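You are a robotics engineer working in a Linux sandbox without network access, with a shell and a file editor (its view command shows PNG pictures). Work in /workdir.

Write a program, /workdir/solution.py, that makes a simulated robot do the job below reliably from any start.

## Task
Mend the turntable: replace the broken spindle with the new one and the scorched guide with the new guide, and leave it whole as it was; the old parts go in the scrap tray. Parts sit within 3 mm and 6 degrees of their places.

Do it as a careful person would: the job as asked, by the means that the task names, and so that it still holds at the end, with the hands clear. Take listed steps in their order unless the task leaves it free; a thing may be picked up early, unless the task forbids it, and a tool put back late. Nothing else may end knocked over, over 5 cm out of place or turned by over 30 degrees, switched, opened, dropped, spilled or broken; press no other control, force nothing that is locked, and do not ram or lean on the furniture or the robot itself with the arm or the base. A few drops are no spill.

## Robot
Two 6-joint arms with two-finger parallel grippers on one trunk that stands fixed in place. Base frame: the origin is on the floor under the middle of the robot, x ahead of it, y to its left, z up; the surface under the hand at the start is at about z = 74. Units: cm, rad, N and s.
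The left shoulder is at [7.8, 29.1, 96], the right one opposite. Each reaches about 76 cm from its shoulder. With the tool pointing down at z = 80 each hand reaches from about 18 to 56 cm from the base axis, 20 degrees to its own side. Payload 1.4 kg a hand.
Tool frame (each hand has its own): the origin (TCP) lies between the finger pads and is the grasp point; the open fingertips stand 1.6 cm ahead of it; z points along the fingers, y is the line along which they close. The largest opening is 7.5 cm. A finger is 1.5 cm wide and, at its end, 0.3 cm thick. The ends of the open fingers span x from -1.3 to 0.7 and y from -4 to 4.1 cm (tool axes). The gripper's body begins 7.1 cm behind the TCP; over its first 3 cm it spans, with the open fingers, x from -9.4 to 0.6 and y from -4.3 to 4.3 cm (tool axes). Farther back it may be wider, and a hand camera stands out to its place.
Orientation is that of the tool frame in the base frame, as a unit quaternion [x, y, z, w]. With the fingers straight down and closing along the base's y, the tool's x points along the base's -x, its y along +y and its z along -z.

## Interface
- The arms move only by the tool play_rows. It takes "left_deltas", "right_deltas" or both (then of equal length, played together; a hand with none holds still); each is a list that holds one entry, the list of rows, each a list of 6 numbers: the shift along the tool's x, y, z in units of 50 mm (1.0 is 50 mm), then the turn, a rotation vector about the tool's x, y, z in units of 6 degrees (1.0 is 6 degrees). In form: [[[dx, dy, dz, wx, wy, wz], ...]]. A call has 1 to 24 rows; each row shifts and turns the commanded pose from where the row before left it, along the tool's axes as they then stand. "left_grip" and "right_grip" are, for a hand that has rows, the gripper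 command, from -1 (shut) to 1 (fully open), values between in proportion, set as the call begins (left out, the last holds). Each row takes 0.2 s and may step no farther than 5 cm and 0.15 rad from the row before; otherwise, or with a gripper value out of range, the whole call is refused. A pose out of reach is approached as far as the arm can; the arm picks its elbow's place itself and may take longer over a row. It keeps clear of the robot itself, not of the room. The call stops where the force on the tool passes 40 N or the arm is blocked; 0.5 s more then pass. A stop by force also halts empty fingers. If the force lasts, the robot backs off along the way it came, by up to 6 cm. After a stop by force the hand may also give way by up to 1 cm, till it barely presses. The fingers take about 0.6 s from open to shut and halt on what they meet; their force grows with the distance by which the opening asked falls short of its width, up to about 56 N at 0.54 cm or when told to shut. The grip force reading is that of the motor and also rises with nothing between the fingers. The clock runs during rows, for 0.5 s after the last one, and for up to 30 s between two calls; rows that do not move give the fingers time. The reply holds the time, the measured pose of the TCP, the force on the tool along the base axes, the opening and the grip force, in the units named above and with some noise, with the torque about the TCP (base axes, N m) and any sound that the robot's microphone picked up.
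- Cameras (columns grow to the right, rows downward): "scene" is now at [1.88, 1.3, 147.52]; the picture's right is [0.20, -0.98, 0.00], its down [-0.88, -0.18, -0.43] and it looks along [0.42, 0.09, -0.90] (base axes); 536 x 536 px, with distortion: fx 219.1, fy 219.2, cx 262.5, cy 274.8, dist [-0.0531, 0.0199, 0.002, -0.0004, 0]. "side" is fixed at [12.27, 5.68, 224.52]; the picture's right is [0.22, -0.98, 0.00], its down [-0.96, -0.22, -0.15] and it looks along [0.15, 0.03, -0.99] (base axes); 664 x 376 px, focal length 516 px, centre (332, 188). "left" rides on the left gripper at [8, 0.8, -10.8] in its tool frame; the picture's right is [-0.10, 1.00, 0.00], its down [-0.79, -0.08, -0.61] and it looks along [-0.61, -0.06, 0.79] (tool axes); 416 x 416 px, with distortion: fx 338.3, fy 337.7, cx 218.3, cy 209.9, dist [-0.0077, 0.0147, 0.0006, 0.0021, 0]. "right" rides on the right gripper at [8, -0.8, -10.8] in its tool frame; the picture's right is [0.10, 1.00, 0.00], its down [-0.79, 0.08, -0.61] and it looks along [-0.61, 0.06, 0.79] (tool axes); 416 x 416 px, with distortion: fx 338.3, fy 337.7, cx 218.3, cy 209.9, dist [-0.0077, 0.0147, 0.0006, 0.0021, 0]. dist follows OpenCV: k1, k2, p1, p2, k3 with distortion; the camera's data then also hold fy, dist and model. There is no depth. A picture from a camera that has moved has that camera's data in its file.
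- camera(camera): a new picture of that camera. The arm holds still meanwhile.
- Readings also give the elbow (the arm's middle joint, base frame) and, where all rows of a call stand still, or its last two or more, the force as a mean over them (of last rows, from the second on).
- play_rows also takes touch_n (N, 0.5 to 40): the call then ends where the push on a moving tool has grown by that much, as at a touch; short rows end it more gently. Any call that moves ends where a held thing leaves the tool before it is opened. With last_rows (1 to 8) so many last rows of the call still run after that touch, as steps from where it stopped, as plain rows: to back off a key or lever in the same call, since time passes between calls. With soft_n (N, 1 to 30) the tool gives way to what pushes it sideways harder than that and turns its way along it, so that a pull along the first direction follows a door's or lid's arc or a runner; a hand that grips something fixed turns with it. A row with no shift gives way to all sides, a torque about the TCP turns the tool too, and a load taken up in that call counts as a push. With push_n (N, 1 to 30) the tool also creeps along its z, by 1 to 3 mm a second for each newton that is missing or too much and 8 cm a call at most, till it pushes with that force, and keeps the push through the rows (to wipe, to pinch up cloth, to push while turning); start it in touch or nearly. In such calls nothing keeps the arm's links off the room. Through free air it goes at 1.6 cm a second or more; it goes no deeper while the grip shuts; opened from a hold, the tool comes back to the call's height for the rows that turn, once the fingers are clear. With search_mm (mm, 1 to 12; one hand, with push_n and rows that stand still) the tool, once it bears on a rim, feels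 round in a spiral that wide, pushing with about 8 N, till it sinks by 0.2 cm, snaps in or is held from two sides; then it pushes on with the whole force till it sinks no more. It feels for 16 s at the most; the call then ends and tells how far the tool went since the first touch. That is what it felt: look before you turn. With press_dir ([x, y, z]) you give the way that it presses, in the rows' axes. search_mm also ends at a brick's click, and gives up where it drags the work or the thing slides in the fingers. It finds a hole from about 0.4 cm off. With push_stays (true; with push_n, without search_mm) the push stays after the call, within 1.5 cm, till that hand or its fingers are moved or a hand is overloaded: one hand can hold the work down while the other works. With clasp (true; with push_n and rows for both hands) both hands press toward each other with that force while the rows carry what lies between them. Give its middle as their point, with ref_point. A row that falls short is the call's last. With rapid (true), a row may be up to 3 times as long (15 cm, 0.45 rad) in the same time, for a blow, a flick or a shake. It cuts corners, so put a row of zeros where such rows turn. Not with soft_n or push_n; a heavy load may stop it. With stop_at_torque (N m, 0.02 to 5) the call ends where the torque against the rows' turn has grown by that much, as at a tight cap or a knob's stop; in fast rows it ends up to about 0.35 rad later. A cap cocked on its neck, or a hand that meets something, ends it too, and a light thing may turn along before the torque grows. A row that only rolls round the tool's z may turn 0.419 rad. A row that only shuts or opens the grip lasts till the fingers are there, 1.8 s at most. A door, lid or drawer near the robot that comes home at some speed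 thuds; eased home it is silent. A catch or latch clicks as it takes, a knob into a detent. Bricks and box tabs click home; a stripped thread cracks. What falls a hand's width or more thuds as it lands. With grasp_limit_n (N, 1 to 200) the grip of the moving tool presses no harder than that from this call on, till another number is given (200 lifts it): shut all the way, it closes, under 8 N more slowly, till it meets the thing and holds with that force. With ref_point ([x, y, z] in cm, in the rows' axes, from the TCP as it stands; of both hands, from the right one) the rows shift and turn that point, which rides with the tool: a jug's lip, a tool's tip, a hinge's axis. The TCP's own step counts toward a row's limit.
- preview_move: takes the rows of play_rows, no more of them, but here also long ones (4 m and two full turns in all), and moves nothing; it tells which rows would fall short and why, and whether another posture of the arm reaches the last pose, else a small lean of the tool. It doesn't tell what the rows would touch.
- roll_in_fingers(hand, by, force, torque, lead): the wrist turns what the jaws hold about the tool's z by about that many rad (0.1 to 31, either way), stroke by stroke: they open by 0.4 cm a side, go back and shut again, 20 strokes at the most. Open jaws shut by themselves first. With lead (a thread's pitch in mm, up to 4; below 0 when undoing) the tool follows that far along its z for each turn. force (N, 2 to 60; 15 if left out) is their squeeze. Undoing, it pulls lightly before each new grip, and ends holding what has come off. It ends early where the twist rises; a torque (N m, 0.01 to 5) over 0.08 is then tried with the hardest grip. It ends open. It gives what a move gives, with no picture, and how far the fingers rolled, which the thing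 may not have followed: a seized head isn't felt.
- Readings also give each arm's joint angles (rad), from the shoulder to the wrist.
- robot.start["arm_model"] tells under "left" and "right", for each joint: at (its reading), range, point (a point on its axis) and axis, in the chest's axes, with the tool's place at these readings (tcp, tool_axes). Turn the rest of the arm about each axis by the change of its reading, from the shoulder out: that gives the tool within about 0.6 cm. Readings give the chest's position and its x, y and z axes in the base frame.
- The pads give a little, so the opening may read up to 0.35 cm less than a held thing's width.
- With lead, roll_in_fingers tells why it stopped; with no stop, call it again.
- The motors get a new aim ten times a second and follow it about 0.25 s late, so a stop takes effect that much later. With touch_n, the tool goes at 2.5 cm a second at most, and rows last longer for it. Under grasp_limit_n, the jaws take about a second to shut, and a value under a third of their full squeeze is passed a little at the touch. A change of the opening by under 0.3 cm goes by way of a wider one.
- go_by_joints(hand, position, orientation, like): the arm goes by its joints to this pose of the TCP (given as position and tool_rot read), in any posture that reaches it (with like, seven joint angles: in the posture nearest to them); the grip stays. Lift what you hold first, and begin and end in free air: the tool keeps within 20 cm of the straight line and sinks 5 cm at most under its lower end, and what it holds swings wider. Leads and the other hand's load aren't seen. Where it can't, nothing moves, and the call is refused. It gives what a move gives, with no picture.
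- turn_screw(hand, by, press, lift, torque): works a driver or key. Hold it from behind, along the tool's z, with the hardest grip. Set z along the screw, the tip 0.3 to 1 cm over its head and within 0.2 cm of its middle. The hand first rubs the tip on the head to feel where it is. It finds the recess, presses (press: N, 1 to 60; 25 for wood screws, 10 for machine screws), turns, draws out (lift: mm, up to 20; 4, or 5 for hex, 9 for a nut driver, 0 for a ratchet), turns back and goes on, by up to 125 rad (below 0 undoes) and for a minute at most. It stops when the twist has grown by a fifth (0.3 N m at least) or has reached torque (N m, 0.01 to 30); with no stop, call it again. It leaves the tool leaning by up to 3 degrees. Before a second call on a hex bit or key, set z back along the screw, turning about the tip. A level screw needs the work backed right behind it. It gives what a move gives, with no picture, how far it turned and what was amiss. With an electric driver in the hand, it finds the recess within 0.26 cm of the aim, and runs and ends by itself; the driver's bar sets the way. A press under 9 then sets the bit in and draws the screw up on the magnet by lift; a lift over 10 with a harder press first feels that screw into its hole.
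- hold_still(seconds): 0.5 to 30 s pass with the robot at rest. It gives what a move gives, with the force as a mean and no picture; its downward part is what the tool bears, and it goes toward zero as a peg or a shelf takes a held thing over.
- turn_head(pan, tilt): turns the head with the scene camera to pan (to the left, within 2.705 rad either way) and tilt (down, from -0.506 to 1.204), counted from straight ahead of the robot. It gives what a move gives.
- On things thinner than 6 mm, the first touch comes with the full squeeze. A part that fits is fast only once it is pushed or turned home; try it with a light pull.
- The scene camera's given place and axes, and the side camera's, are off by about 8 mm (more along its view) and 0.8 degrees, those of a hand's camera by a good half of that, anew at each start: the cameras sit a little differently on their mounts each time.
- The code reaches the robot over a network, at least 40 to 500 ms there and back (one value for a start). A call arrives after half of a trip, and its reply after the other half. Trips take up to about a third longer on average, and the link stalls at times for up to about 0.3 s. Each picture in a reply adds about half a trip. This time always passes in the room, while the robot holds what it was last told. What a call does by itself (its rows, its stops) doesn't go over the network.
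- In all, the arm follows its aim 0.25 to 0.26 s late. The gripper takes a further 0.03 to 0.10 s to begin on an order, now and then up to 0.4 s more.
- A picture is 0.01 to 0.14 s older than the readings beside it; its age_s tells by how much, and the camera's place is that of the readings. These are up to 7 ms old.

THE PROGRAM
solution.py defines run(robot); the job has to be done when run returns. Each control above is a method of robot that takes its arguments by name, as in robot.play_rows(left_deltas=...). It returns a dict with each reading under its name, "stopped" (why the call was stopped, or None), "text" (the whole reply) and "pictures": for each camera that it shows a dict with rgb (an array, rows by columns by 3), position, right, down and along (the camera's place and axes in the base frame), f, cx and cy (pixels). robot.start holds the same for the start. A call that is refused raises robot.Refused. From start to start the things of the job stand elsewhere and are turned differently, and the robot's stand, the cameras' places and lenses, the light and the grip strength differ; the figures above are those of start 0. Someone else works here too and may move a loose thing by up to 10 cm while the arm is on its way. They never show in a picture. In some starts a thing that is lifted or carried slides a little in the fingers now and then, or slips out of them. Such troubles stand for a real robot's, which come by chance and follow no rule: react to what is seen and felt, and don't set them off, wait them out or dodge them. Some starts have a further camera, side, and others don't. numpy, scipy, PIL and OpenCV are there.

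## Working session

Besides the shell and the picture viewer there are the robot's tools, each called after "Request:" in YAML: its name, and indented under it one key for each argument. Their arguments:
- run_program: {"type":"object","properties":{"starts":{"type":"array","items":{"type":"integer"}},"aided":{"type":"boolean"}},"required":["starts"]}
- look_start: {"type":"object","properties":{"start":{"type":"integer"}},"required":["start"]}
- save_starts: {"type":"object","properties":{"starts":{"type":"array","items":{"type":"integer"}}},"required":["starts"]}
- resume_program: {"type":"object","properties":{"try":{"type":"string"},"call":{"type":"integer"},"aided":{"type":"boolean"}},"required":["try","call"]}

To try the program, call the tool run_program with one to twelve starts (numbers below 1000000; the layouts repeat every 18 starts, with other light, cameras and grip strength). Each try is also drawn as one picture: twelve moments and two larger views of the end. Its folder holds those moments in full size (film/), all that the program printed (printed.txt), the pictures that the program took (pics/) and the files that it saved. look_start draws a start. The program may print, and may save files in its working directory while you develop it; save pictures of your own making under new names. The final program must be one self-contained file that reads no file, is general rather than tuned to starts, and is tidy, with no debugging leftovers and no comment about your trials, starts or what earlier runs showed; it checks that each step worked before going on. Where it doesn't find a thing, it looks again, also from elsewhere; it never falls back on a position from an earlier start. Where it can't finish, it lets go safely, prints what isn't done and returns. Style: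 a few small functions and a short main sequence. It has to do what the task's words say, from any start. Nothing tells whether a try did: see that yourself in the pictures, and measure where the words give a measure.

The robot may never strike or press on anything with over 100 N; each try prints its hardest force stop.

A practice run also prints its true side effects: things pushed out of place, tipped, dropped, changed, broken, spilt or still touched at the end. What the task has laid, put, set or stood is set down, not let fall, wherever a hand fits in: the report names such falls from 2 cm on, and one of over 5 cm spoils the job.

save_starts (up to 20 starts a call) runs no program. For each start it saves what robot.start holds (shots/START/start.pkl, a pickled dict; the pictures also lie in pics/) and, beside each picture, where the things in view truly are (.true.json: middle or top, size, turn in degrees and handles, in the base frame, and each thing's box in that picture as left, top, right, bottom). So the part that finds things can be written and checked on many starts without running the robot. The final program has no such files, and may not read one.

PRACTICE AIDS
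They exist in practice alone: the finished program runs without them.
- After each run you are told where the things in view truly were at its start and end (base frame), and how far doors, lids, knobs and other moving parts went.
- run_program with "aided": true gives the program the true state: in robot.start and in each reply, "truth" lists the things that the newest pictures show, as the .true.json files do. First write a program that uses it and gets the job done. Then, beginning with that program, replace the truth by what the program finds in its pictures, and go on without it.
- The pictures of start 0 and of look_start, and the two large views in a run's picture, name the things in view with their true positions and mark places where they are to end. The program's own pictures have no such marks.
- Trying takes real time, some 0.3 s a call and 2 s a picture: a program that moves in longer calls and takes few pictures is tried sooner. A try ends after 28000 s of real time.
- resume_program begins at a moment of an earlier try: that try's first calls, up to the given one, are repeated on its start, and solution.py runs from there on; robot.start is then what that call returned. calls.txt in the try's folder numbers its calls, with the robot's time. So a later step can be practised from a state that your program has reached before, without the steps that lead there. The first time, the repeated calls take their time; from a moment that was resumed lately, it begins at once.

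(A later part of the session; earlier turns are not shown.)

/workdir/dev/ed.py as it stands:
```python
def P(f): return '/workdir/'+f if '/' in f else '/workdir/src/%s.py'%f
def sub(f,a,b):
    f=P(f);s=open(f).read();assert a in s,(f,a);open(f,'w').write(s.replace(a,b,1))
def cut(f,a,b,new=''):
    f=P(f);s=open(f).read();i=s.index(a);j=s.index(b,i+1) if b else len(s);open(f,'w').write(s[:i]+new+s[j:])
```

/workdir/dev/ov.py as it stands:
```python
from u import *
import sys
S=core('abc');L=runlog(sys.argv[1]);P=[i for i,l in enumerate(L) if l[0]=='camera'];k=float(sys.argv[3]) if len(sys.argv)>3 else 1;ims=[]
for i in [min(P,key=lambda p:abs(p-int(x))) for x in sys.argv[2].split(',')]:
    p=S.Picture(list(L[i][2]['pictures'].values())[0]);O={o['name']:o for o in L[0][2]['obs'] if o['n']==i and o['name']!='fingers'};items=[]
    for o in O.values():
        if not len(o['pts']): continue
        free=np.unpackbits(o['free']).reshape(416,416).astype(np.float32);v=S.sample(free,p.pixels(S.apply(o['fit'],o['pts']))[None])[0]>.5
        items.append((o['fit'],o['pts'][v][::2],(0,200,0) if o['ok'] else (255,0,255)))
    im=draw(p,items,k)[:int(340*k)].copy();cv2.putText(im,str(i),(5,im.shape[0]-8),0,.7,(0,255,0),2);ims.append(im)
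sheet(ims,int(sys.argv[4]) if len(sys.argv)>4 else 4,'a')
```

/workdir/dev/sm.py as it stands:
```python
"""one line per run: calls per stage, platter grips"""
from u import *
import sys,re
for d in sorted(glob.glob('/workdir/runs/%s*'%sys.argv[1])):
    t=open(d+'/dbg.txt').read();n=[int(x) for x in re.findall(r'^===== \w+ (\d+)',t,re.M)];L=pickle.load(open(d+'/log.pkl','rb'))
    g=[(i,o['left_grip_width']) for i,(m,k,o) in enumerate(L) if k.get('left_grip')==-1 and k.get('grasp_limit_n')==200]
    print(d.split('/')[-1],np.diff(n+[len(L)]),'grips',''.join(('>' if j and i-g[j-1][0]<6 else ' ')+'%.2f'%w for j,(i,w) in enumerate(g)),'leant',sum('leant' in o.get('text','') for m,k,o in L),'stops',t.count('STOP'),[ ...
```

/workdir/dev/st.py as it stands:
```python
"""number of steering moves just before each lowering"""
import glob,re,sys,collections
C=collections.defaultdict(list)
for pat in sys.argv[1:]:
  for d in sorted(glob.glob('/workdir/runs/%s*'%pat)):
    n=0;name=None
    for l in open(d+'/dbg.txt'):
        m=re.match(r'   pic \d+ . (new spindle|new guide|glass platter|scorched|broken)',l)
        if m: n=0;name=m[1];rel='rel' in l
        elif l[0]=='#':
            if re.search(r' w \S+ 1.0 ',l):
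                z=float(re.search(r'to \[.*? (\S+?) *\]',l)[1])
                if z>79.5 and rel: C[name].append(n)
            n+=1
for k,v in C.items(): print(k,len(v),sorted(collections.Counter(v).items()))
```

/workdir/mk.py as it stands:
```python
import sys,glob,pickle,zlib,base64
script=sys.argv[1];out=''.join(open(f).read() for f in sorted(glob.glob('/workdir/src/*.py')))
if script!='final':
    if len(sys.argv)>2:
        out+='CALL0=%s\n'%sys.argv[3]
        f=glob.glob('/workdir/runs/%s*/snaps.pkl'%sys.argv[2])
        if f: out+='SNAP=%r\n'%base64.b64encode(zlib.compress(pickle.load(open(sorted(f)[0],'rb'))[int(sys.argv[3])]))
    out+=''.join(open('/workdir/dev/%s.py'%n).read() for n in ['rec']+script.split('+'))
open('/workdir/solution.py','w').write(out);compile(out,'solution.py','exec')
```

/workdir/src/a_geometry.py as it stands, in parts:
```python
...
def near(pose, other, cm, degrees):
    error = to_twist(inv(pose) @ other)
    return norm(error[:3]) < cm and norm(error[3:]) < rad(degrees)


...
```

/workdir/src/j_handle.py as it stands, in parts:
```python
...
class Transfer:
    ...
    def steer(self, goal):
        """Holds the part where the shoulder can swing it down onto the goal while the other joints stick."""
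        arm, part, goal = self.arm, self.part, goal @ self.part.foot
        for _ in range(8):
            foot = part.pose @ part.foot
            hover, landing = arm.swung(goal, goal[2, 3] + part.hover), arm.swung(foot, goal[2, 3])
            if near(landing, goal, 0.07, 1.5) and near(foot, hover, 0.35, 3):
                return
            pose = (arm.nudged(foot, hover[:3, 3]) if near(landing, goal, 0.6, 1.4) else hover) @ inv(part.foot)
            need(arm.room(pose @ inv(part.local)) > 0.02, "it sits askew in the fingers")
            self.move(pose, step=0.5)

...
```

```bash
cd /workdir/dev && cat > e.py <<'E'
from ed import *
sub('j_handle','''        for _ in range(8):
            foot = part.pose @ part.foot
''','''        for leeway in np.maximum(0.07, np.linspace(0, 0.2, 16)):
            foot = part.pose @ part.foot
''')
sub('j_handle','near(landing, goal, 0.07, 1.5)','near(landing, goal, leeway, 1.5)')
E
python e.py && cd .. && python mk.py z0 && echo built
```

```text
built
```

Request:
run_program:
  starts: [176,181,182,163]
  aided: true

```text
start 176: the program ran to its end; ended at 890 s after 479 calls; force stops 0; side effects: none; picture: runs/072_start176/film.png
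truly, at the start (base frame, cm): new guide middle [41.1, 33.1, 74.7], turned -84.0 degrees; glass platter middle [43.0, 3.0, 81.1], turned -90.0 degrees; new spindle middle [29.4, -15.5, 75.4], turned 115.0 degrees; scorched guide middle [43.0, 3.0, 79.2], turned -40.0 degrees; scrap top [49.5, -29.0, 74.4], turned -90.0 degrees; drilled block middle [31.5, -22.0, 74.8], turned -90.0 degrees; first new guide wheel middle [41.9, 25.2, 74.7], turned to -0.0 degrees (shut 0.0, open 360.0); second new guide wheel middle [47.6, 37.8, 74.7], turned to -0.0 degrees (shut 0.0, open 360.0); scrap tray middle [49.5, -29.0, 75.5], turned -90.0 degrees
truly, at the end (base frame, cm): new guide middle [43.0, 3.0, 79.2], turned -40.0 degrees; glass platter middle [43.1, 3.1, 81.1], turned -89.0 degrees; new spindle middle [43.0, 2.8, 79.0], turned -90.0 degrees; broken spindle middle [50.7, -29.4, 75.8], turned -91.0 degrees; scorched guide middle [50.1, -28.8, 75.1], turned -45.0 degrees; scrap top [49.5, -29.0, 74.4], turned -90.0 degrees; third scorched guide wheel middle [42.4, -30.9, 75.1], turned to -38.6 degrees (shut 0.0, open 360.0); drilled block middle [31.5, -22.0, 74.8], turned -90.0 degrees; scrap tray middle [49.5, -29.0, 75.5], turned -90.0 degrees; first scorched guide wheel middle [55.8, -34.5, 75.1], turned to 0.7 degrees (shut 0.0, open 360.0); second scorched guide wheel middle [52.2, -21.1, 75.1], turned to 23.2 degrees (shut 0.0, open 360.0)
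truly, parts that move: first new guide wheel turns from 0 (shut) to 360 (open) degrees: -0 at the start, -0 to -0 on the way, -0 at the end; second new guide wheel turns from 0 (shut) to 360 (open) degrees: -0 at the start, -0.8 to -0 on the way, -0.6 at the end; third new guide wheel turns from 0 (shut) to 360 (open) degrees: -0 at the start, -0 to 0.7 on the way, 0.7 at the end; third scorched guide wheel turns from 0 (shut) to 360 (open) degrees: -36.9 at the start, -38.6 to -36.9 on the way, -38.6 at the end; first scorched guide wheel turns from 0 (shut) to 360 (open) degrees: -7.4 at the start, -7.4 to 0.7 on the way, 0.7 at the end; second scorched guide wheel turns from 0 (shut) to 360 (open) degrees: 20.7 at the start, 20.7 to 23.2 on the way, 23.2 at the end

start 181: the program ran to its end; ended at 563 s after 316 calls; force stops 0; side effects: none; picture: runs/072_start181/film.png
truly, at the start (base frame, cm): new guide middle [35.4, 44.6, 74.7], turned -94.0 degrees; glass platter middle [38.0, 13.0, 81.1], turned -90.0 degrees; new spindle middle [25.9, -21.1, 75.4], turned -16.0 degrees; scorched guide middle [38.0, 13.0, 79.2], turned -40.0 degrees; scrap top [44.5, -19.0, 74.4], turned -90.0 degrees; drilled block middle [26.5, -12.0, 74.8], turned -90.0 degrees; first new guide wheel middle [34.8, 36.7, 74.7], turned to -0.0 degrees (shut 0.0, open 360.0); scrap tray middle [44.5, -19.0, 75.5], turned -90.0 degrees; second new guide wheel middle [42.6, 48.1, 74.7], turned to -0.0 degrees (shut 0.0, open 360.0)
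truly, at the end (base frame, cm): new guide middle [37.9, 13.0, 79.2], turned -40.0 degrees; glass platter middle [37.8, 13.0, 81.1], turned -92.0 degrees; new spindle middle [38.0, 12.8, 79.0], turned -90.0 degrees; broken spindle middle [44.9, -19.3, 75.8], turned -89.0 degrees; scorched guide middle [44.7, -19.1, 75.1], turned -45.0 degrees; scrap top [44.5, -19.0, 74.4], turned -90.0 degrees; third scorched guide wheel middle [37.0, -21.2, 75.1], turned to -3.7 degrees (shut 0.0, open 360.0); first scorched guide wheel middle [50.4, -24.8, 75.1], turned to 5.5 degrees (shut 0.0, open 360.0); scrap tray middle [44.5, -19.0, 75.5], turned -90.0 degrees; drilled block middle [26.5, -12.0, 74.8], turned -90.0 degrees; second scorched guide wheel middle [46.8, -11.4, 75.1], turned to -5.7 degrees (shut 0.0, open 360.0)
truly, parts that move: first new guide wheel turns from 0 (shut) to 360 (open) degrees: -0 at the start, -0 to 2.3 on the way, 2.3 at the end; second new guide wheel turns from 0 (shut) to 360 (open) degrees: -0 at the start, -1.9 to -0 on the way, -1.2 at the end; third new guide wheel turns from 0 (shut) to 360 (open) degrees: -0 at the start, -0 to 1.3 on the way, 1.2 at the end; third scorched guide wheel turns from 0 (shut) to 360 (open) degrees: -5.8 at the start, -5.8 to -3.7 on the way, -3.7 at the end; second scorched guide wheel turns from 0 (shut) to 360 (open) degrees: -4.2 at the start, -5.7 to -4.2 on the way, -5.7 at the end; first scorched guide wheel turns from 0 (shut) to 360 (open) degrees: 4.3 at the start, 2.3 to 5.5 on the way, 5.5 at the end

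start 182: the program ran to its end; ended at 551 s after 303 calls; force stops 0; side effects: none; picture: runs/072_start182/film.png
truly, at the start (base frame, cm): new guide middle [41.9, 36.5, 74.7], turned -67.0 degrees; glass platter middle [48.0, 3.0, 81.1], turned -90.0 degrees; new spindle middle [34.4, -19.8, 75.4], turned -156.0 degrees; scrap top [54.5, -29.0, 74.4], turned -90.0 degrees; drilled block middle [38.1, -22.5, 74.8], turned -89.0 degrees; first new guide wheel middle [45.0, 29.1, 74.7], turned to 0.0 degrees (shut 0.0, open 360.0); third new guide wheel middle [33.9, 37.5, 74.7], turned to -0.0 degrees (shut 0.0, open 360.0); scrap tray middle [54.5, -29.0, 75.5], turned -90.0 degrees
truly, at the end (base frame, cm): new guide middle [48.0, 3.0, 79.2], turned -40.0 degrees; glass platter middle [47.9, 3.1, 81.1], turned -88.0 degrees; new spindle middle [48.0, 2.8, 79.0], turned -90.0 degrees; broken spindle middle [55.3, -29.1, 75.8], turned -89.0 degrees; scorched guide middle [54.6, -28.7, 75.1], turned -45.0 degrees; scrap top [54.5, -29.0, 74.4], turned -90.0 degrees; third scorched guide wheel middle [46.9, -30.9, 75.1], turned to -1.5 degrees (shut 0.0, open 360.0); drilled block middle [38.1, -22.5, 74.8], turned -89.0 degrees; scrap tray middle [54.5, -29.0, 75.5], turned -90.0 degrees; first scorched guide wheel middle [60.3, -34.4, 75.1], turned to -6.6 degrees (shut 0.0, open 360.0); second scorched guide wheel middle [56.6, -21.0, 75.1], turned to -33.2 degrees (shut 0.0, open 360.0)
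truly, parts that move: first new guide wheel turns from 0 (shut) to 360 (open) degrees: 0 at the start, 0 to 0.5 on the way, 0.5 at the end; third new guide wheel turns from 0 (shut) to 360 (open) degrees: -0 at the start, -0.4 to -0 on the way, -0.4 at the end; second new guide wheel turns from 0 (shut) to 360 (open) degrees: -0 at the start, -2.7 to -0 on the way, -2.7 at the end; third scorched guide wheel turns from 0 (shut) to 360 (open) degrees: 0.6 at the start, -1.9 to 0.6 on the way, -1.5 at the end; first scorched guide wheel turns from 0 (shut) to 360 (open) degrees: -9.4 at the start, -9.4 to -6.6 on the way, -6.6 at the end; second scorched guide wheel turns from 0 (shut) to 360 (open) degrees: -22.1 at the start, -33.2 to -22.1 on the way, -33.2 at the end

start 163: the program ran to its end; ended at 591 s after 330 calls; force stops 0; side effects: none; picture: runs/072_start163/film.png
truly, at the start (base frame, cm): new guide middle [35.4, 44.6, 74.7], turned -94.0 degrees; glass platter middle [38.0, 13.0, 81.1], turned -90.0 degrees; new spindle middle [25.9, -21.1, 75.4], turned -16.0 degrees; scrap top [44.5, -19.0, 74.4], turned -90.0 degrees; drilled block middle [26.5, -12.0, 74.8], turned -90.0 degrees; first new guide wheel middle [34.8, 36.7, 74.7], turned to -0.0 degrees (shut 0.0, open 360.0); scrap tray middle [44.5, -19.0, 75.5], turned -90.0 degrees
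truly, at the end (base frame, cm): new guide middle [37.9, 12.9, 79.2], turned -39.0 degrees; glass platter middle [37.9, 13.1, 81.1], turned -89.0 degrees; broken spindle middle [44.8, -19.2, 75.8], turned -89.0 degrees; scorched guide middle [44.5, -18.9, 75.1], turned -45.0 degrees; scrap top [44.5, -19.0, 74.4], turned -90.0 degrees; third scorched guide wheel middle [36.8, -21.0, 75.1], turned to -52.1 degrees (shut 0.0, open 360.0); first scorched guide wheel middle [50.2, -24.6, 75.1], turned to 4.4 degrees (shut 0.0, open 360.0); scrap tray middle [44.5, -19.0, 75.5], turned -90.0 degrees; drilled block middle [26.5, -12.0, 74.8], turned -90.0 degrees; second scorched guide wheel middle [46.6, -11.2, 75.1], turned to 0.6 degrees (shut 0.0, open 360.0)
truly, parts that move: first new guide wheel turns from 0 (shut) to 360 (open) degrees: -0 at the start, -0.8 to 0.4 on the way, 0.4 at the end; third new guide wheel turns from 0 (shut) to 360 (open) degrees: -0 at the start, -0 to 2.9 on the way, 2.9 at the end; second new guide wheel turns from 0 (shut) to 360 (open) degrees: -0 at the start, -0.3 to -0 on the way, -0.2 at the end; third scorched guide wheel turns from 0 (shut) to 360 (open) degrees: -51.6 at the start, -52.1 to -51.6 on the way, -52.1 at the end; second scorched guide wheel turns from 0 (shut) to 360 (open) degrees: 0.6 at the start, 0.6 to 0.6 on the way, 0.6 at the end; first scorched guide wheel turns from 0 (shut) to 360 (open) degrees: 3.4 at the start, 2.9 to 4.8 on the way, 4.4 at the end
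```

```bash
cd /workdir/dev && python sm.py 072; python st.py 072
```

```text
072_start163 [42 27  3 79 75 92 11  2] grips  0.48 0.67 0.81>0.45 leant 0 stops 0 ['pop', 'snap']
072_start176 [ 39  48   3 251  76  50  11   2] grips  0.41>0.41>0.46>0.41>0.41 0.49 leant 0 stops 0 ['pop', 'snap']
072_start181 [42 35  3 98 78 48 11  2] grips  0.83>0.42 0.67 leant 0 stops 0 ['pop', 'snap']
072_start182 [40 32  3 69 89 58 11  2] grips  1.21>0.39 0.86>0.74>0.39 leant 0 stops 0 ['pop', 'snap']
new spindle 10 [(0, 9), (2, 1)]
new guide 4 [(0, 3), (5, 1)]
glass platter 5 [(0, 2), (2, 2), (3, 1)]
```

```bash
cd /workdir && sed -n '/===== replace_spindle/,/===== replace_guide/p' runs/072_start176/dbg.txt | grep -v "None\|ns NO\|new spindle NO" | grep -B3 " 1.0  $\|snap" | grep -v "^--" | sed -n '5,60p' | sed 's/trim.*w / w/; s/chi//; s/new spindle/ns/; s/t[0-9]* r to//' | cut -c1-135; grep -c None runs/072_start176/dbg.txt
```

```text
#155  [44.   3.7 82.9] err [-0.01 -0.08 -0.15] [-0.1  0.1 -0.1]  w3.94   
   pic 157 r base OK* 0.93/70  3 [43.34  3.4  79.  ] yaw -0.8 tilt 0.1  
   pic 157 r ns OK* 0.82/61  0 [43.45  3.45 82.14] yaw -90.7 tilt 1.1 rel [0.1  0.05 3.14] TRUE [43.2, 2.8, 80.6] -90.0 1
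#158  [43.9  3.5 82.1] err [-0.09 -0.08 -0.11] [-0.1  0.1 -0. ]  w3.94 1.0  
#186  [44.   3.6 82.9] err [-0.02  0.04  0.12] [ 0.  -0.1  0.1]  w3.94   
   pic 188 r base OK* 0.87/69  0 [43.34  3.39 79.  ] yaw -0.9 tilt 0.1  
   pic 188 r ns OK* 0.78/58  0 [43.47  3.59 82.45] yaw -91.8 tilt 1.5 rel [0.13 0.21 3.45] TRUE [43.3, 3.0, 80.9] -91.0 2
#189  [43.9  3.5 82.1] err [-0.16 -0.12 -0.19] [-0.1  0.2 -0. ]  w3.94 1.0  
   pic 222 r ns OK* 0.72/53  0 [43.6   3.59 82.58] yaw -90.4 tilt 2.0 rel [0.26 0.22 3.58] TRUE [43.4, 3.0, 81.0] -89.0 2
#223  [44.   3.7 82.9] err [0.18 0.07 0.14] [ 0.3 -0.3 -0.1]  w3.92   
#224  [44.   3.6 82.9] err [-0.02  0.03 -0.04] [-0.  0.  0.]  w3.92   
#225  [43.8  3.5 82.1] err [-0.01 -0.01 -0.15] [-0.1  0.1 -0. ]  w3.92 1.0  
#260  [44.   3.6 82.9] err [-0.06 -0.05 -0.04] [-0.1  0.2 -0. ]  w3.92   
   pic 262 r base OK* 0.91/71  1 [43.33  3.38 79.  ] yaw -0.9 tilt 0.1  
   pic 262 r ns OK* 0.81/59  0 [43.41  3.45 82.34] yaw -90.8 tilt 1.3 rel [0.08 0.08 3.34] TRUE [43.2, 2.8, 80.8] -90.0 1
#263  [43.9  3.4 82.1] err [-0.02 -0.06 -0.12] [-0.2  0.  -0. ]  w3.92 1.0  
   pic 287 r ns OK* 0.78/57  0 [43.41  3.46 82.19] yaw -91.2 tilt 1.4 rel [0.08 0.09 3.19] TRUE [43.2, 2.8, 80.6] -90.0 1
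   pic 289 r base OK* 0.94/72  0 [43.33  3.38 79.  ] yaw -1.0 tilt 0.1  
   pic 289 r ns OK* 0.82/60  0 [43.41  3.47 82.18] yaw -91.2 tilt 1.6 rel [0.08 0.09 3.18] TRUE [43.2, 2.8, 80.6] -90.0 1
#290  [43.9  3.5 82.1] err [-0.09 -0.11 -0.28] [-0.3  0.2 -0. ]  w3.92 1.0  
#330  [44.1  3.6 82.9] err [0.04 0.04 0.2 ] [ 0.2 -0.2  0. ]  w3.92   
   pic 332 r base OK* 0.91/74  0 [43.33  3.37 79.  ] yaw -1.0 tilt 0.1  
   pic 332 r ns OK* 0.75/54  0 [43.45  3.55 82.56] yaw -90.7 tilt 1.3 rel [0.12 0.18 3.56] TRUE [43.2, 2.9, 81.0] -90.0 1
#333  [43.9  3.5 82.1] err [-0.05 -0.03 -0.09] [-0.1  0.1 -0. ]  w3.92 1.0  
#335  [44.   3.6 81. ] err [-0.07 -0.    0.01] [-0.1  0.3  0. ]  w3.92 4  snap
66
```

```bash
cd /workdir && f() { sed -n "/^#$1 /,/^#$2 /p" runs/072_start176/dbg.txt | grep -v "new spindle NO\|base" | sed 's/trim//; s/chi//; s/new spindle/ns/; s/t[0-9]* r to//; s/None//' | cut -c1-135; }; f 158 172; f 263 277; f 333 335; cd dev; python ov.py 072_start176 157,262,332 1.2 3
```

```text
#158  [43.9  3.5 82.1] err [-0.09 -0.08 -0.11] [-0.1  0.1 -0. ]  21 Fz 1.5 w 3.94 1.0  
#159  [43.9  3.6 81.3] err [0.11 0.01 0.67] [ 0.3 -0.4 -0.1]  20 Fz -0.2 w 3.94   
#160  [44.2  3.6 81.3] err [-0.16  0.05  0.7 ] [-0.1  0.1  0.1]  14 Fz 1.4 w 3.94   
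#161  [43.7  3.8 81.2] err [ 0.34 -0.11  0.61] [ 0.3 -0.7 -0.3]  18 Fz 0.6 w 3.94   
#162  [44.2  3.3 81.2] err [-0.16  0.35  0.66] [ 0.4 -0.5  0.3]  26 Fz 3.4 w 3.94   
#163  [43.8  4.  81.2] err [ 0.1  -0.21  0.57] [-0.  -0.2 -0.3]  30 Fz 4.5 w 3.94   
#164  [43.9  3.2 81.2] err [0.01 0.49 0.61] [ 0.9 -0.9  0.4]  40 Fz 4.9 w 3.94   
#165  [44.2  4.  81.3] err [-0.2  -0.2   0.53] [-0.4  0.5 -0.2]  40 Fz 5.5 w 3.94   
#166  [43.6  3.4 81.2] err [0.38 0.33 0.53] [ 1.1 -1.2  0. ]  47 Fz 5.6 w 3.94   
#167  [44.5  3.7 81.3] err [-0.46  0.08  0.51] [-0.2  0.4  0.3]  51 Fz 8.1 w 3.94   
#168  [43.4  3.9 81.2] err [ 0.46 -0.07  0.49] [ 0.7 -0.6 -0.4]  54 Fz 7.8 w 3.94   
#169  [44.4  3.2 81.2] err [-0.4   0.49  0.49] [0.4 0.2 0.6]  55 Fz 6.5 w 3.94   
#170  [43.8  4.2 81.2] err [ 0.18 -0.44  0.48] [-0.1  0.1 -0.6]  57 Fz 7.8 w 3.94   
#171  [44.   3.  81.2] err [0.04 0.69 0.51] [ 1.2 -0.8  0.4]  61 Fz 6.6 w 3.94   
#172  [44.   3.6 82.9] err [-0.02  0.01 -1.05] [-0.2  0.3 -0.1]  56 Fz 4.0 w 3.94   
#263  [43.9  3.4 82.1] err [-0.02 -0.06 -0.12] [-0.2  0.  -0. ]  36 Fz 1.2 w 3.92 1.0  
#264  [43.9  3.6 81.3] err [0.04 0.06 0.69] [ 0.3 -0.3  0. ]  34 Fz 0.1 w 3.92   
#265  [44.2  3.6 81.3] err [-0.21  0.11  0.69] [-0.   0.   0.2]  30 Fz 4.0 w 3.92   
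#266  [43.7  3.7 81.2] err [ 0.35 -0.06  0.69] [ 0.4 -0.8 -0.2]  30 Fz 3.1 w 3.92   
#267  [44.2  3.3 81.2] err [-0.1   0.37  0.73] [ 0.3 -0.5  0.4]  32 Fz 5.2 w 3.92   
#268  [43.8  4.  81.2] err [ 0.15 -0.27  0.59] [-0.1 -0.3 -0.3]  37 Fz 4.7 w 3.92   
#269  [43.9  3.2 81.2] err [0.06 0.5  0.64] [ 0.8 -0.9  0.4]  42 Fz 6.1 w 3.92   
#270  [44.2  4.  81.3] err [-0.16 -0.22  0.6 ] [-0.2  0.2 -0.1]  46 Fz 7.7 w 3.92   
#271  [43.5  3.4 81.2] err [0.43 0.33 0.6 ] [ 1.  -1.1 -0. ]  49 Fz 3.5 w 3.92   
#272  [44.5  3.6 81.3] err [-0.43  0.15  0.59] [-0.3  0.3  0.2]  50 Fz 9.2 w 3.92   
#273  [43.4  3.9 81.2] err [ 0.5  -0.02  0.58] [ 0.7 -0.8 -0.4]  54 Fz 4.1 w 3.92   
#274  [44.4  3.2 81.2] err [-0.34  0.53  0.56] [ 0.5 -0.1  0.5]  57 Fz 8.8 w 3.92   
#275  [43.7  4.2 81.2] err [ 0.31 -0.41  0.63] [ 0.  -0.  -0.8]  58 Fz 9.6 w 3.92   
#276  [44.   3.  81.2] err [0.05 0.7  0.49] [ 1.1 -0.8  0.5]  60 Fz 7.3 w 3.92   
#277  [44.   3.7 82.9] err [ 0.05  0.01 -0.98] [-0.1 -0.1  0. ]  59 Fz 4.2 w 3.92   
#333  [43.9  3.5 82.1] err [-0.05 -0.03 -0.09] [-0.1  0.1 -0. ]  35 Fz 4.1 w 3.92 1.0  
#334  [44.   3.6 81.2] err [-0.04 -0.01 -0.01] [-0.1  0.1  0. ]  33 Fz 1.9 w 3.92   
#335  [44.   3.6 81. ] err [-0.07 -0.    0.01] [-0.1  0.3  0. ]  33 Fz 7.1 w 3.92 4  snap
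```

View /workdir/v/a.png

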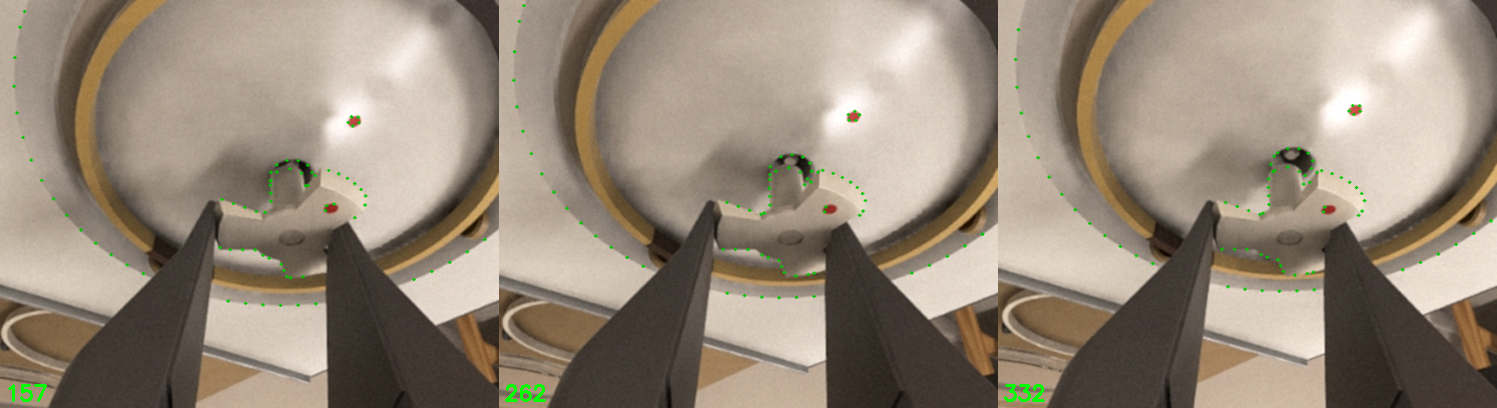

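```bash
cd /workdir && ls src dev && wc -l src/* && cat src/f_arm.py
```

```text
dev:
ab.py
aik.py
an1.py
an2.py
an3.py
ba1.pkl
ba1.py
ba2.pkl
ba2.py
ba3.py
ba4.py
ba5.py
bb.pkl
bb.py
bc.py
bias.py
e.py
ed.py
ev.py
final_063.py
fing.py
fl.py
fr.py
gd.py
ins.py
jumps.py
kin.py
lugs.pkl
mo.py
mock.py
o1.txt
o2.txt
ov.py
pc.py
pl.py
pl1.py
rec.py
rel.py
res.py
rp.py
sh.py
sl.py
sm.py
sp0.py
sp1.py
spi.py
st.py
sv.py
t.py
u.py
unused.py
views.pkl
x1.py
x2.py
x3.py
x4.py
x_base.py
y0.py
y1.py
y2.py
y3.py
y4.py
y5.py
y6.py
y7.py
y8.py
z0.py
z1.py
z5.py
zd.py

src:
0_head.py
a_geometry.py
b_fit.py
c_shapes.py
d_kinematics.py
e_belief.py
f_arm.py
g_bench.py
h_things.py
i_find.py
j_handle.py
k_main.py
   17 src/0_head.py
   84 src/a_geometry.py
  229 src/b_fit.py
  101 src/c_shapes.py
   61 src/d_kinematics.py
  109 src/e_belief.py
  197 src/f_arm.py
  145 src/g_bench.py
  247 src/h_things.py
  197 src/i_find.py
  273 src/j_handle.py
  200 src/k_main.py
 1860 total
# ---------------------------------------------------------------- one arm

STIFFNESS = np.array([80.0, 80.0, 80.0, 11.0, 10.0, 10.0])
FRICTION = np.array([3.6, 4.5, 3.6, 9.5, 10.0, 9.5]) / 1000
UNREAD_SAG = rad([0.0, 0.04, 0.0, 0.34, 0.6, 0.6])
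PLAY = rad([0.1, 0.0, 0.0, 0.0, 0.0, 0.1])
FULL_OPENING = 7.5
NO_LOAD = (np.zeros(3), 0.0)
STILL = [[0.0] * 6] * 2


def sweep(start, goal, step):
    """Tool poses seen from the shoulder: round the shoulder, tipping no more than start and goal differ."""
    first, last = joint_angles(start), joint_angles(goal)
    swing = wrap(heading(goal[:3, 3]) - heading(start[:3, 3]))
    spin = last[0] - first[0] - last[5] + first[5]
    spin += wrap(yaw(goal @ inv(start)) - spin)
    unswung, unspun = apply(turn("z", -swing), goal[:3, 3]), turn("z", -spin) @ goal
    count = int(np.ceil(max(norm(goal[:3, 3] - start[:3, 3]), 28 * np.abs(last - first).max(), 1e-6) / step))
    poses = []
    for share in np.arange(1, count + 1) / count:
        poses.append(turn("z", share * spin) @ between(start, unspun, share))
        poses[-1][:3, 3] = apply(turn("z", share * swing), start[:3, 3] + share * (unswung - start[:3, 3]))
    return poses


def chord(start, goal, bow):
    """A sweep along the straight line, bowed ahead by so much."""
    poses = sweep(start, goal, 9.0)
    for share, pose in zip(np.linspace(0, 1, len(poses) + 1)[1:], poses):
        pose[:3, 3] = start[:3, 3] + share * (goal[:3, 3] - start[:3, 3]) + [bow * np.sin(np.pi * share), 0, 0]
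    return poses


def rows_between(start, goal, pace=1.0):
    twist = to_twist(inv(start) @ goal)
    count = int(np.ceil(max(norm(twist[:3]) / 4.8, norm(twist[3:]) / 0.145, 1e-6) / pace))
    moves = Rotation.from_rotvec(-np.outer(np.arange(count) / count, twist[3:])).apply(twist[:3])
    return [(np.r_[move / 5, twist[3:] / rad(6)] / count).round(6).tolist() for move in moves]


class Arm:
    """Moves the tool to true poses: it allows for the joints' friction, sag and false readings."""

    def __init__(self, robot, belief, side):
        self.robot, self.side = robot, side
        self.outward = np.sign(SHOULDERS[side][1])
        lean = np.r_[0, 0, -0.15, rad([-0.38 * self.outward, -0.83, 0])]
        self.shoulder = Unknown(belief, shift(SHOULDERS[side]) @ from_twist(lean), spread([0.5, 0.4, 0.3], 0.3))
        self.offsets = Unknown(belief, np.eye(4), np.diag(rad([0.7, 0.9, 0.7, 1.8, 1.5, 2.8]) ** 2))
        self.offsets.value[:] = rad([0, 0.55, 0.15, 0, 0, 0])
        self.stray = Unknown(belief, np.eye(4), spread(0.1, 0.2))
        self.slack, self.trim, self.load, self.last_sound = np.zeros(6), np.zeros(6), NO_LOAD, (0.0, "")
        self.read(robot.start)
        self.command, self.stopped = joint_frames(self.angles)[-1], False
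        self.mount = inv(shift(SHOULDERS[side]) @ self.command) @ Picture(robot.start["pictures"][side]).pose
        self.camera = Thing(belief, "camera")
        self.camera.put(self.pose @ self.mount, spread([0.28, 0.28, 0.55], 0.45), self)
        self.fingers = Thing(belief, "fingers")
        self.fingers.put(self.pose, spread(0.01, 0.05), self)

    def read(self, reply):
        self.posture, self.opening = list(reply[self.side + "_joint angles"]), reply[self.side + "_grip_width"]
        self.squeeze = reply[self.side + "_gripper_force"]
        swing, lift, _, elbow, pitch, bend, roll = self.posture
        self.angles = np.array([swing, lift, elbow, pitch, bend - np.pi / 2, roll])
        self.angles[[0, 4, 5]] *= -self.outward

    def note(self, reply):
        before = self.angles
        self.read(reply)
        for sound in re.findall("snap|pop", str(reply.get("heard"))):
            self.last_sound = (reply["t"], sound)
        keep = np.exp(-norm(self.angles - before) / 0.8)
        self.stray.loosen((1 - keep ** 2) * spread(0.1, 0.2), keep)
        self.slack = np.clip(self.slack + before - self.angles, -PLAY, PLAY)

    def torques(self, angles):
        """Joint torques from the arm's own weight and from its load."""
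        frames = joint_frames(angles)
        return own_torques(frames), weight_torques(frames, apply(frames[-1], self.load[0]), self.load[1])

    def unread(self, angles):
        return self.offsets.value + self.slack + UNREAD_SAG * sum(self.torques(angles))

    @property
    def frames(self):
        return self.shoulder.local @ joint_frames(self.angles + self.unread(self.angles))

    @property
    def pose(self):
        return self.frames[-1] @ self.stray.local

    def slopes(self):
        return (self.shoulder.columns(adjoint(self.shoulder.local)) + self.stray.columns(adjoint(self.pose))
                + self.offsets.columns(joint_twists(self.frames)))

    def from_shoulder(self, pose):
        return inv(self.shoulder.local) @ pose @ inv(self.stray.local)

    def in_room(self, tool):
        return self.shoulder.local @ tool @ self.stray.local

    def path(self, stations, step):
        """The poses that the tool passes on its way through the stations."""
        tools = [self.from_shoulder(pose) for pose in stations]
        return [self.in_room(tool) for start, goal in zip(tools, tools[1:]) for tool in sweep(start, goal, step)]

    def room(self, pose):
        """How far the joints stay from their limits at this pose."""
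        return joint_room(joint_angles(self.from_shoulder(pose)) - self.offsets.value)

    def swung(self, pose, height):
        """The pose as the shoulder's lifting joint alone would bring it to this height."""
        joint = self.frames[1]
        for _ in range(2):
            rise = np.cross(joint[:3, 1], pose[:3, 3] - joint[:3, 3])[2]
            pose = joint @ turn("y", (height - pose[2, 3]) / rise) @ inv(joint) @ pose
        return pose

    def nudged(self, pose, point):
        """The pose as the three large joints alone would bring it to a point near by."""
        twists = adjoint(inv(pose)) @ joint_twists(self.frames)[:, :3]
        return pose @ from_twist(twists @ np.linalg.solve(twists[:3], apply(inv(pose), point)))

    def call(self, rows, **options):
        try:
            reply = self.robot.play_rows(**{self.side + "_deltas": [rows]}, **options)
        except self.robot.Refused:
            return False
        self.note(reply)
        return not reply["stopped"] and "out of reach" not in reply["text"]

    def play(self, rows, **options):
        """Plays rows; tells whether they all ran to their end."""
        if all(self.call(rows[first:first + 24], **options) for first in range(0, len(rows), 24)):
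            return True
        self.call(STILL)
        if self.opening < 0.1 or not self.load[1]:
            self.load, self.trim = NO_LOAD, np.zeros(6)
        self.command, self.stopped = joint_frames(self.holding_aim(self.angles))[-1], True
        return False

    def restate(self):
        """A stop leaves the robot's commanded pose known only roughly; this sets it anew."""
        with suppress(self.robot.Refused):
            reply = self.robot.go_by_joints(
                hand=self.side, position=(self.command[:3, 3] + SHOULDERS[self.side]).tolist(),
                orientation=Rotation.from_matrix(self.command[:3, :3]).as_quat().tolist(), like=self.posture)
            self.note(reply)
            self.stopped = bool(reply["stopped"])

    def holding_aim(self, angles):
        own, load = self.torques(angles)
        return angles + self.trim - (load + 0.03 * own) / STIFFNESS

    def move(self, *goals, step=2.5, press=None, **options):
        """Goes through the goals; with press (N) it ends bearing down on whatever it meets."""
        if self.stopped:
            self.restate()
        aims, before, lead = [], self.angles, np.zeros(6)
        for tool in map(self.from_shoulder, self.path([self.pose, *goals], step)):
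            angles = joint_angles(tool)
            angles = angles - self.unread(angles)
            lead, before = np.clip(lead + (angles - before) / 0.003, -1, 1), angles
            rest = self.holding_aim(angles)
            aims.append(rest + lead * (FRICTION + PLAY + 0.15 * np.abs(sum(self.torques(angles))) / STIFFNESS))
        if press is None:
            aims += [aims[-1], aims[-1], rest]
        else:
            push = weight_torques(joint_frames(angles), tool[:3, 3], press) / STIFFNESS
            aims += list(aims[-1] + np.outer(np.linspace(0, 1, 3 + int(abs(press))), push))
        commands = [joint_frames(within_range(aim))[-1] for aim in aims]
        rows = sum(map(rows_between, commands, commands[1:]), rows_between(self.command, commands[0], 0.2))
        self.command = commands[-1]
        done = self.play(rows, **options)
        if done and press is None and joint_room(angles) > 0.03:
            error = np.clip(angles - self.angles, -0.04, 0.04)
            self.trim = np.clip(self.trim + 0.8 * error - 0.55 * np.clip(error, -0.01, 0.01), -0.08, 0.08)
        return done

    def settle(self, goal, cm=0.15, degrees=1.0, tries=4, step=1.0):
        for _ in range(tries):
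            if near(self.pose, goal, cm, degrees):
                return True
            self.move(goal, step=step)
        return False

    def grip(self, opening, force=200):
        self.play(STILL, grasp_limit_n=force, **{self.side + "_grip": 2 * opening / FULL_OPENING - 1})

    def look(self):
        self.play(STILL[:1])
        self.stray.loosen(spread(0.05, 0.05))
        return Picture(self.robot.camera(camera=self.side)["pictures"][self.side], self.camera)
```

```bash
cd /workdir && cat src/j_handle.py
```

```text
# ---------------------------------------------------------------- picking and placing

LEAST_ROOM, HAND_MARGIN = 0.12, 1.3
SLIDES = (([0.05, 0.03, 0.05], [0.3, 0.6, 0.15]), ([0.3, 0.1, 0.3], [3, 6, 1]), ([0.6, 0.2, 0.6], [8, 18, 5]))
RUBS = [0.27 * UP] + [apply(turn("z", rad(155 * k)), [0.3 + 0.035 * k, 0, 0.27]) for k in range(12)]
Plan = namedtuple("Plan", "arm grasp goal")


class Retry(Exception):
    """A step did not work and is to be begun again."""


def need(condition, trouble):
    if not condition:
        raise Retry(trouble)


def in_fingers(tool, cm, degrees):
    """Doubt about a part's pose, given along and about the axes of the tool that holds it."""
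    slopes = adjoint(tool @ shift(PAD))
    return slopes @ spread(cm, degrees) @ slopes.T


def hand_fits(bench, arm, part, pose, grasp, margin):
    """Whether the open hand has room at a part with this pose; toward the fingertips it needs less."""
    tool = pose @ grasp.tool
    hand = bench.arm_balls(arm, tool, hand_balls(grasp.opening))
    hand[:, 3] += np.minimum(0.1 * norm(hand[:, :3] - tool[:3, 3], axis=1), margin) - 0.35
    blocks_view = "holder" not in part.watchers and arm.outward * (tool[1, 3] - bench.base.point[1]) < -3
    return not blocks_view and bench.gap(arm, hand, [part, bench.other(arm)]) > 0


def carrying_way(bench, part, plan):
    """Balls for the arm and its load at each pose of a free way from the part to its goal; empty if none."""
    hand = np.r_[hand_balls(plan.grasp.widths[1]), placed(inv(plan.grasp.tool), part.balls)]
    start, end = (up(part.lift) @ pose @ plan.grasp.tool for pose in (part.pose, plan.goal))
    way = bench.route(plan.arm, start, end, hand, [part, bench.other(plan.arm)])
    stations = [up(-part.lift) @ start, *way, up(-part.lift) @ end, up(3) @ end] if way else []
    return [bench.arm_balls(plan.arm, pose, hand) for pose in plan.arm.path(stations, 5.0)]


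def watching_posts(bench, part, plan):
    """Poses from which the other hand's camera sees the part over the base, clear of the way that it comes."""
    helper, point, distance = bench.other(plan.arm), bench.base.point + UP, part.distance + 4
    way = np.concatenate(carrying_way(bench, part, plan))
    holder = bench.arm_balls(plan.arm, plan.goal @ plan.grasp.tool, hand_balls(0))
    present = [helper.pose] if faces(helper, point, distance) else []
    for view in chain(present, bench.viewpoints(helper, point, distance, 62)):
        eye = apply(view, helper.mount[:3, 3])
        edges = apply(plan.goal, part.rim(apply(inv(plan.goal), eye)))
        rays = apply(inv(view @ helper.mount), edges + UP)
        if ((np.abs(rays[:, :2]) < 0.58 * rays[:, 2:]).all() and in_sight(eye, edges, holder) > 55
                and in_sight(eye, point[None], holder) and clearance(bench.arm_balls(helper, view), way) > 4):
            yield view


def ways_to_hold(bench, part, pose, goals, arms, margin=HAND_MARGIN):
    """Arms and grasps that suit the pose and a goal: first those that leave the joints room and have not failed."""
    options = []
    turns = [norm(to_twist(inv(pose) @ goal)[3:]) for goal in goals]
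    for (rank, arm), grasp in product(enumerate(arms), part.grasps):
        room = min(arm.room(pose @ grasp.tool), 0.5)
        if room > LEAST_ROOM and hand_fits(bench, arm, part, pose, grasp, margin):
            cost = grasp.cost + 0.2 * rank + 0.15 * sum(near(pose @ grasp.tool, tool, 5, 30) for tool in part.failed)
            for goal, angle in zip(goals, turns):
                least = min(room, arm.room(goal @ grasp.tool))
                if least > LEAST_ROOM:
                    options.append((cost + 0.02 * angle - least, Plan(arm, grasp, goal)))
    plans = (plan for _, plan in sorted(options, key=lambda option: option[0]))
    return (plan for plan in plans if hand_fits(bench, plan.arm, part, plan.goal, plan.grasp, margin))


def make_plan(bench, part, goals, arms, margin=HAND_MARGIN):
    plans = islice(ways_to_hold(bench, part, part.pose, goals, arms, margin), 30)
    return next((plan for plan in plans if carrying_way(bench, part, plan)), None)


class Transfer:
    """One hand takes one part from where it lies to a goal."""

    def __init__(self, bench, part, plan):
        self.bench, self.part, self.plan = bench, part, plan
        self.origin, self.droop, self.begun = part.pose, 0.0, False
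        self.arm, self.grasp, self.goal = plan
        self.helper, self.free_trim = bench.other(self.arm), self.arm.trim
        self.watchers = [self.arm if role == "holder" else self.helper for role in part.watchers]

    def holds(self):
        least, most = self.grasp.widths
        return self.part.holder is self.arm and least < self.arm.opening < most and self.arm.squeeze > 8

    def check(self):
        """Makes sure that the part is still held, and follows how it hangs."""
        need(self.holds(), "it is not between the fingers")
        part, tool, before = self.part, self.grasp.tool, self.droop
        self.droop = -np.sign(tool[:2, 1] @ tool[:2, 3]) * part.droop(self.arm.opening)
        part.anchor = shift(PAD) @ turn("x", self.droop - before) @ shift(-PAD) @ part.anchor

    def post_helper(self):
        bench, helper = self.bench, self.helper
        posts = islice(watching_posts(bench, self.part, self.plan), 6 if helper in self.watchers else 0)
        if any(near(helper.pose, post, 0.01, 0.1) or bench.travel(helper, post) for post in posts):
            bench.see_hub(bench.look(helper))
        else:
            bench.park(helper)

    def reach(self):
        """Brings the open fingers round the part, looking on the way whether it is still there."""
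        bench, arm, part, tool = self.bench, self.arm, self.part, self.grasp.tool
        arm.grip(self.grasp.opening)
        need(bench.travel(arm, part.pose @ tool @ up(-4.5)), "there is no way to it")
        for back in (1.8, 0):
            need(arm not in self.watchers or bench.see(bench.look(arm), part), "it has been moved")
            self.begun = True
            arm.settle(part.pose @ tool @ up(-back), 0.2, tries=3, step=0.6)
        need(near(arm.pose, part.pose @ tool, 0.6, 3), "the hand is blocked")

    def shut(self):
        """Shuts the fingers; their opening tells if they have gone too deep or not deep enough, and they try anew."""
        arm, part, (least, most) = self.arm, self.part, self.part.snug
        arm.grip(0, part.force)
        for _ in range(4):
            if self.grasp.widths[0] < arm.opening < least:
                part.anchor = up(-0.22) @ part.anchor
            elif arm.opening > min(self.grasp.widths[1], most):
                part.anchor, least = up(0.35 if arm.opening > 1 else 0.18) @ part.anchor, 0
            else:
                return
            arm.grip(self.grasp.opening)
            arm.settle(part.pose @ self.grasp.tool, 0.1, tries=2, step=0.6)
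            arm.grip(0, part.force)

    def pick(self):
        arm, part, tool = self.arm, self.part, self.grasp.tool
        self.reach()
        self.origin, self.free_trim = part.pose, arm.trim
        self.shut()
        start, opening = arm.pose, arm.opening
        caught = from_twist(to_twist(inv(start) @ part.pose @ tool) * [1, 0, 1, 0, 1, 0])
        part.put(start @ caught @ inv(tool), in_fingers(tool, [0.3, 0.1, 0.25], [3, 3, 1.3 if part.weight else 3]), arm)
        self.check()
        arm.load = (apply(part.local, -1.5 * UP), part.weight)
        for height in (0.6 * part.lift,) * bool(part.weight) + tuple(part.lift + np.arange(3)):
            self.move(up(height) @ self.origin, step=0.4)
            need(not part.weight or arm.opening < opening + 0.09, "it sags in the fingers")
            if height >= part.lift and part.point[2] > self.origin[2, 3] + part.lift - 1:
                return
        raise Retry("it does not come loose")

    def watch(self, picture):
        """Sees how the part sits in the fingers, allowing for a slide if it is not where it was."""
        before = self.bench.belief.covariance.copy()
        for cm, degrees in SLIDES:
            self.part.loosen(in_fingers(inv(self.part.local), cm, degrees))
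            if self.bench.see(picture, self.part):
                return True
        self.bench.belief.covariance = before
        return False

    def glance(self):
        if self.arm in self.watchers:
            self.watch(self.bench.look(self.arm))

    def move(self, pose, **options):
        self.arm.move(pose @ inv(self.part.local), **options)
        self.check()

    def carry(self, pose):
        arrived = self.bench.travel(self.arm, pose @ inv(self.part.local), 1.5 if self.part.weight else 2.0)
        self.check()
        need(arrived, "its way is blocked")

    def steer(self, goal):
        """Holds the part where the shoulder can swing it down onto the goal while the other joints stick."""
        arm, part, goal = self.arm, self.part, goal @ self.part.foot
        for leeway in np.maximum(0.07, np.linspace(0, 0.2, 16)):
            foot = part.pose @ part.foot
            hover, landing = arm.swung(goal, goal[2, 3] + part.hover), arm.swung(foot, goal[2, 3])
            if near(landing, goal, leeway, 1.5) and near(foot, hover, 0.35, 3):
                return
            pose = (arm.nudged(foot, hover[:3, 3]) if near(landing, goal, 0.6, 1.4) else hover) @ inv(part.foot)
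            need(arm.room(pose @ inv(part.local)) > 0.02, "it sits askew in the fingers")
            self.move(pose, step=0.5)

    def align(self, seat):
        """Steers the part over its seat on the base by pictures that show both."""
        bench, seen = self.bench, 0
        for looker in islice(cycle(self.watchers[::-1]), 6):
            picture = bench.look(looker)
            bench.see_hub(picture)
            if self.watch(picture):
                seen += 1
                self.steer(up(self.part.entry) @ bench.base.pose @ seat)
            if seen == 3:
                break
        need(seen, "it is not to be seen in the fingers")

    def lower(self, goal):
        self.move(self.arm.swung(self.part.pose, goal[2, 3] - 0.2), step=0.25, press=1.0)

    def set_down(self, goal):
        self.carry(up(self.part.lift) @ goal)
        self.glance()
        self.move(self.arm.swung(goal, goal[2, 3] + 1.2), step=0.5)
        self.lower(goal)

    def press_home(self, home):
        """Rubs a part to and fro in its hole till it sinks onto the shaft, then presses it till it snaps on."""
        arm, part = self.arm, self.part

        def sinks(offset, force=None):
            foot = arm.nudged(part.pose @ part.foot, (home @ part.foot)[:3, 3] + offset)
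            self.move(foot @ inv(part.foot), step=0.2, press=force)
            return part.point[2] < home[2, 3] + 0.5

        if any(map(sinks, RUBS)):
            for force in (4, 8, 13):
                if not sinks(0, force) or self.bench.snapped:
                    return

    def insert(self, seat):
        """Tells whether the part has gone home; if not, it is lifted off again."""
        arm, part = self.arm, self.part
        self.align(seat)
        home = self.bench.base.pose @ seat
        self.lower(up(part.entry) @ home)
        if part.entry:
            self.press_home(home)
        if near(part.pose, home, 0.5 if part.entry else 0.7, 8):
            return True
        self.move(arm.nudged(part.pose, np.r_[part.point[:2], home[2, 3] + part.entry + part.hover]), step=0.25)
        return False

    def release(self):
        """Lets the support take the part over, opens the fingers and draws them away."""
        arm, part, pose = self.arm, self.part, self.arm.pose
        if part.holder:
            part.fallen = not self.holds()
            part.come_to_rest()
            if part.fallen and norm(part.point[:2] - self.origin[:2, 3]) < 2:
                part.put(self.origin, LOOSE)
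        if arm.load[1] or part.entry:
            arm.load, arm.trim = NO_LOAD, self.free_trim
            arm.move(pose, press=0)
        arm.grip(self.grasp.opening)
        arm.move(pose @ up(-2.5), up(3) @ pose @ up(-3.5), step=0.6)
        self.begun = False

    def let_go(self):
        """Puts a part that is still held back where it was taken from, and frees the hand."""
        if self.holds():
            with suppress(Retry):
                self.set_down(self.origin)
        if self.begun:
            self.release()

    def lay(self):
        self.bench.park(self.helper)
        self.pick()
        self.glance()
        self.set_down(self.goal)
        self.release()

    def fit(self):
        seat = min(self.part.seats, key=lambda seat: norm(to_twist(inv(self.goal) @ self.bench.base.pose @ seat)))
        self.post_helper()
        self.pick()
        self.glance()
        self.carry(up(self.part.lift) @ self.goal)
        need(any(self.insert(seat) for _ in range(6)), "it does not go home")
        self.release()
```

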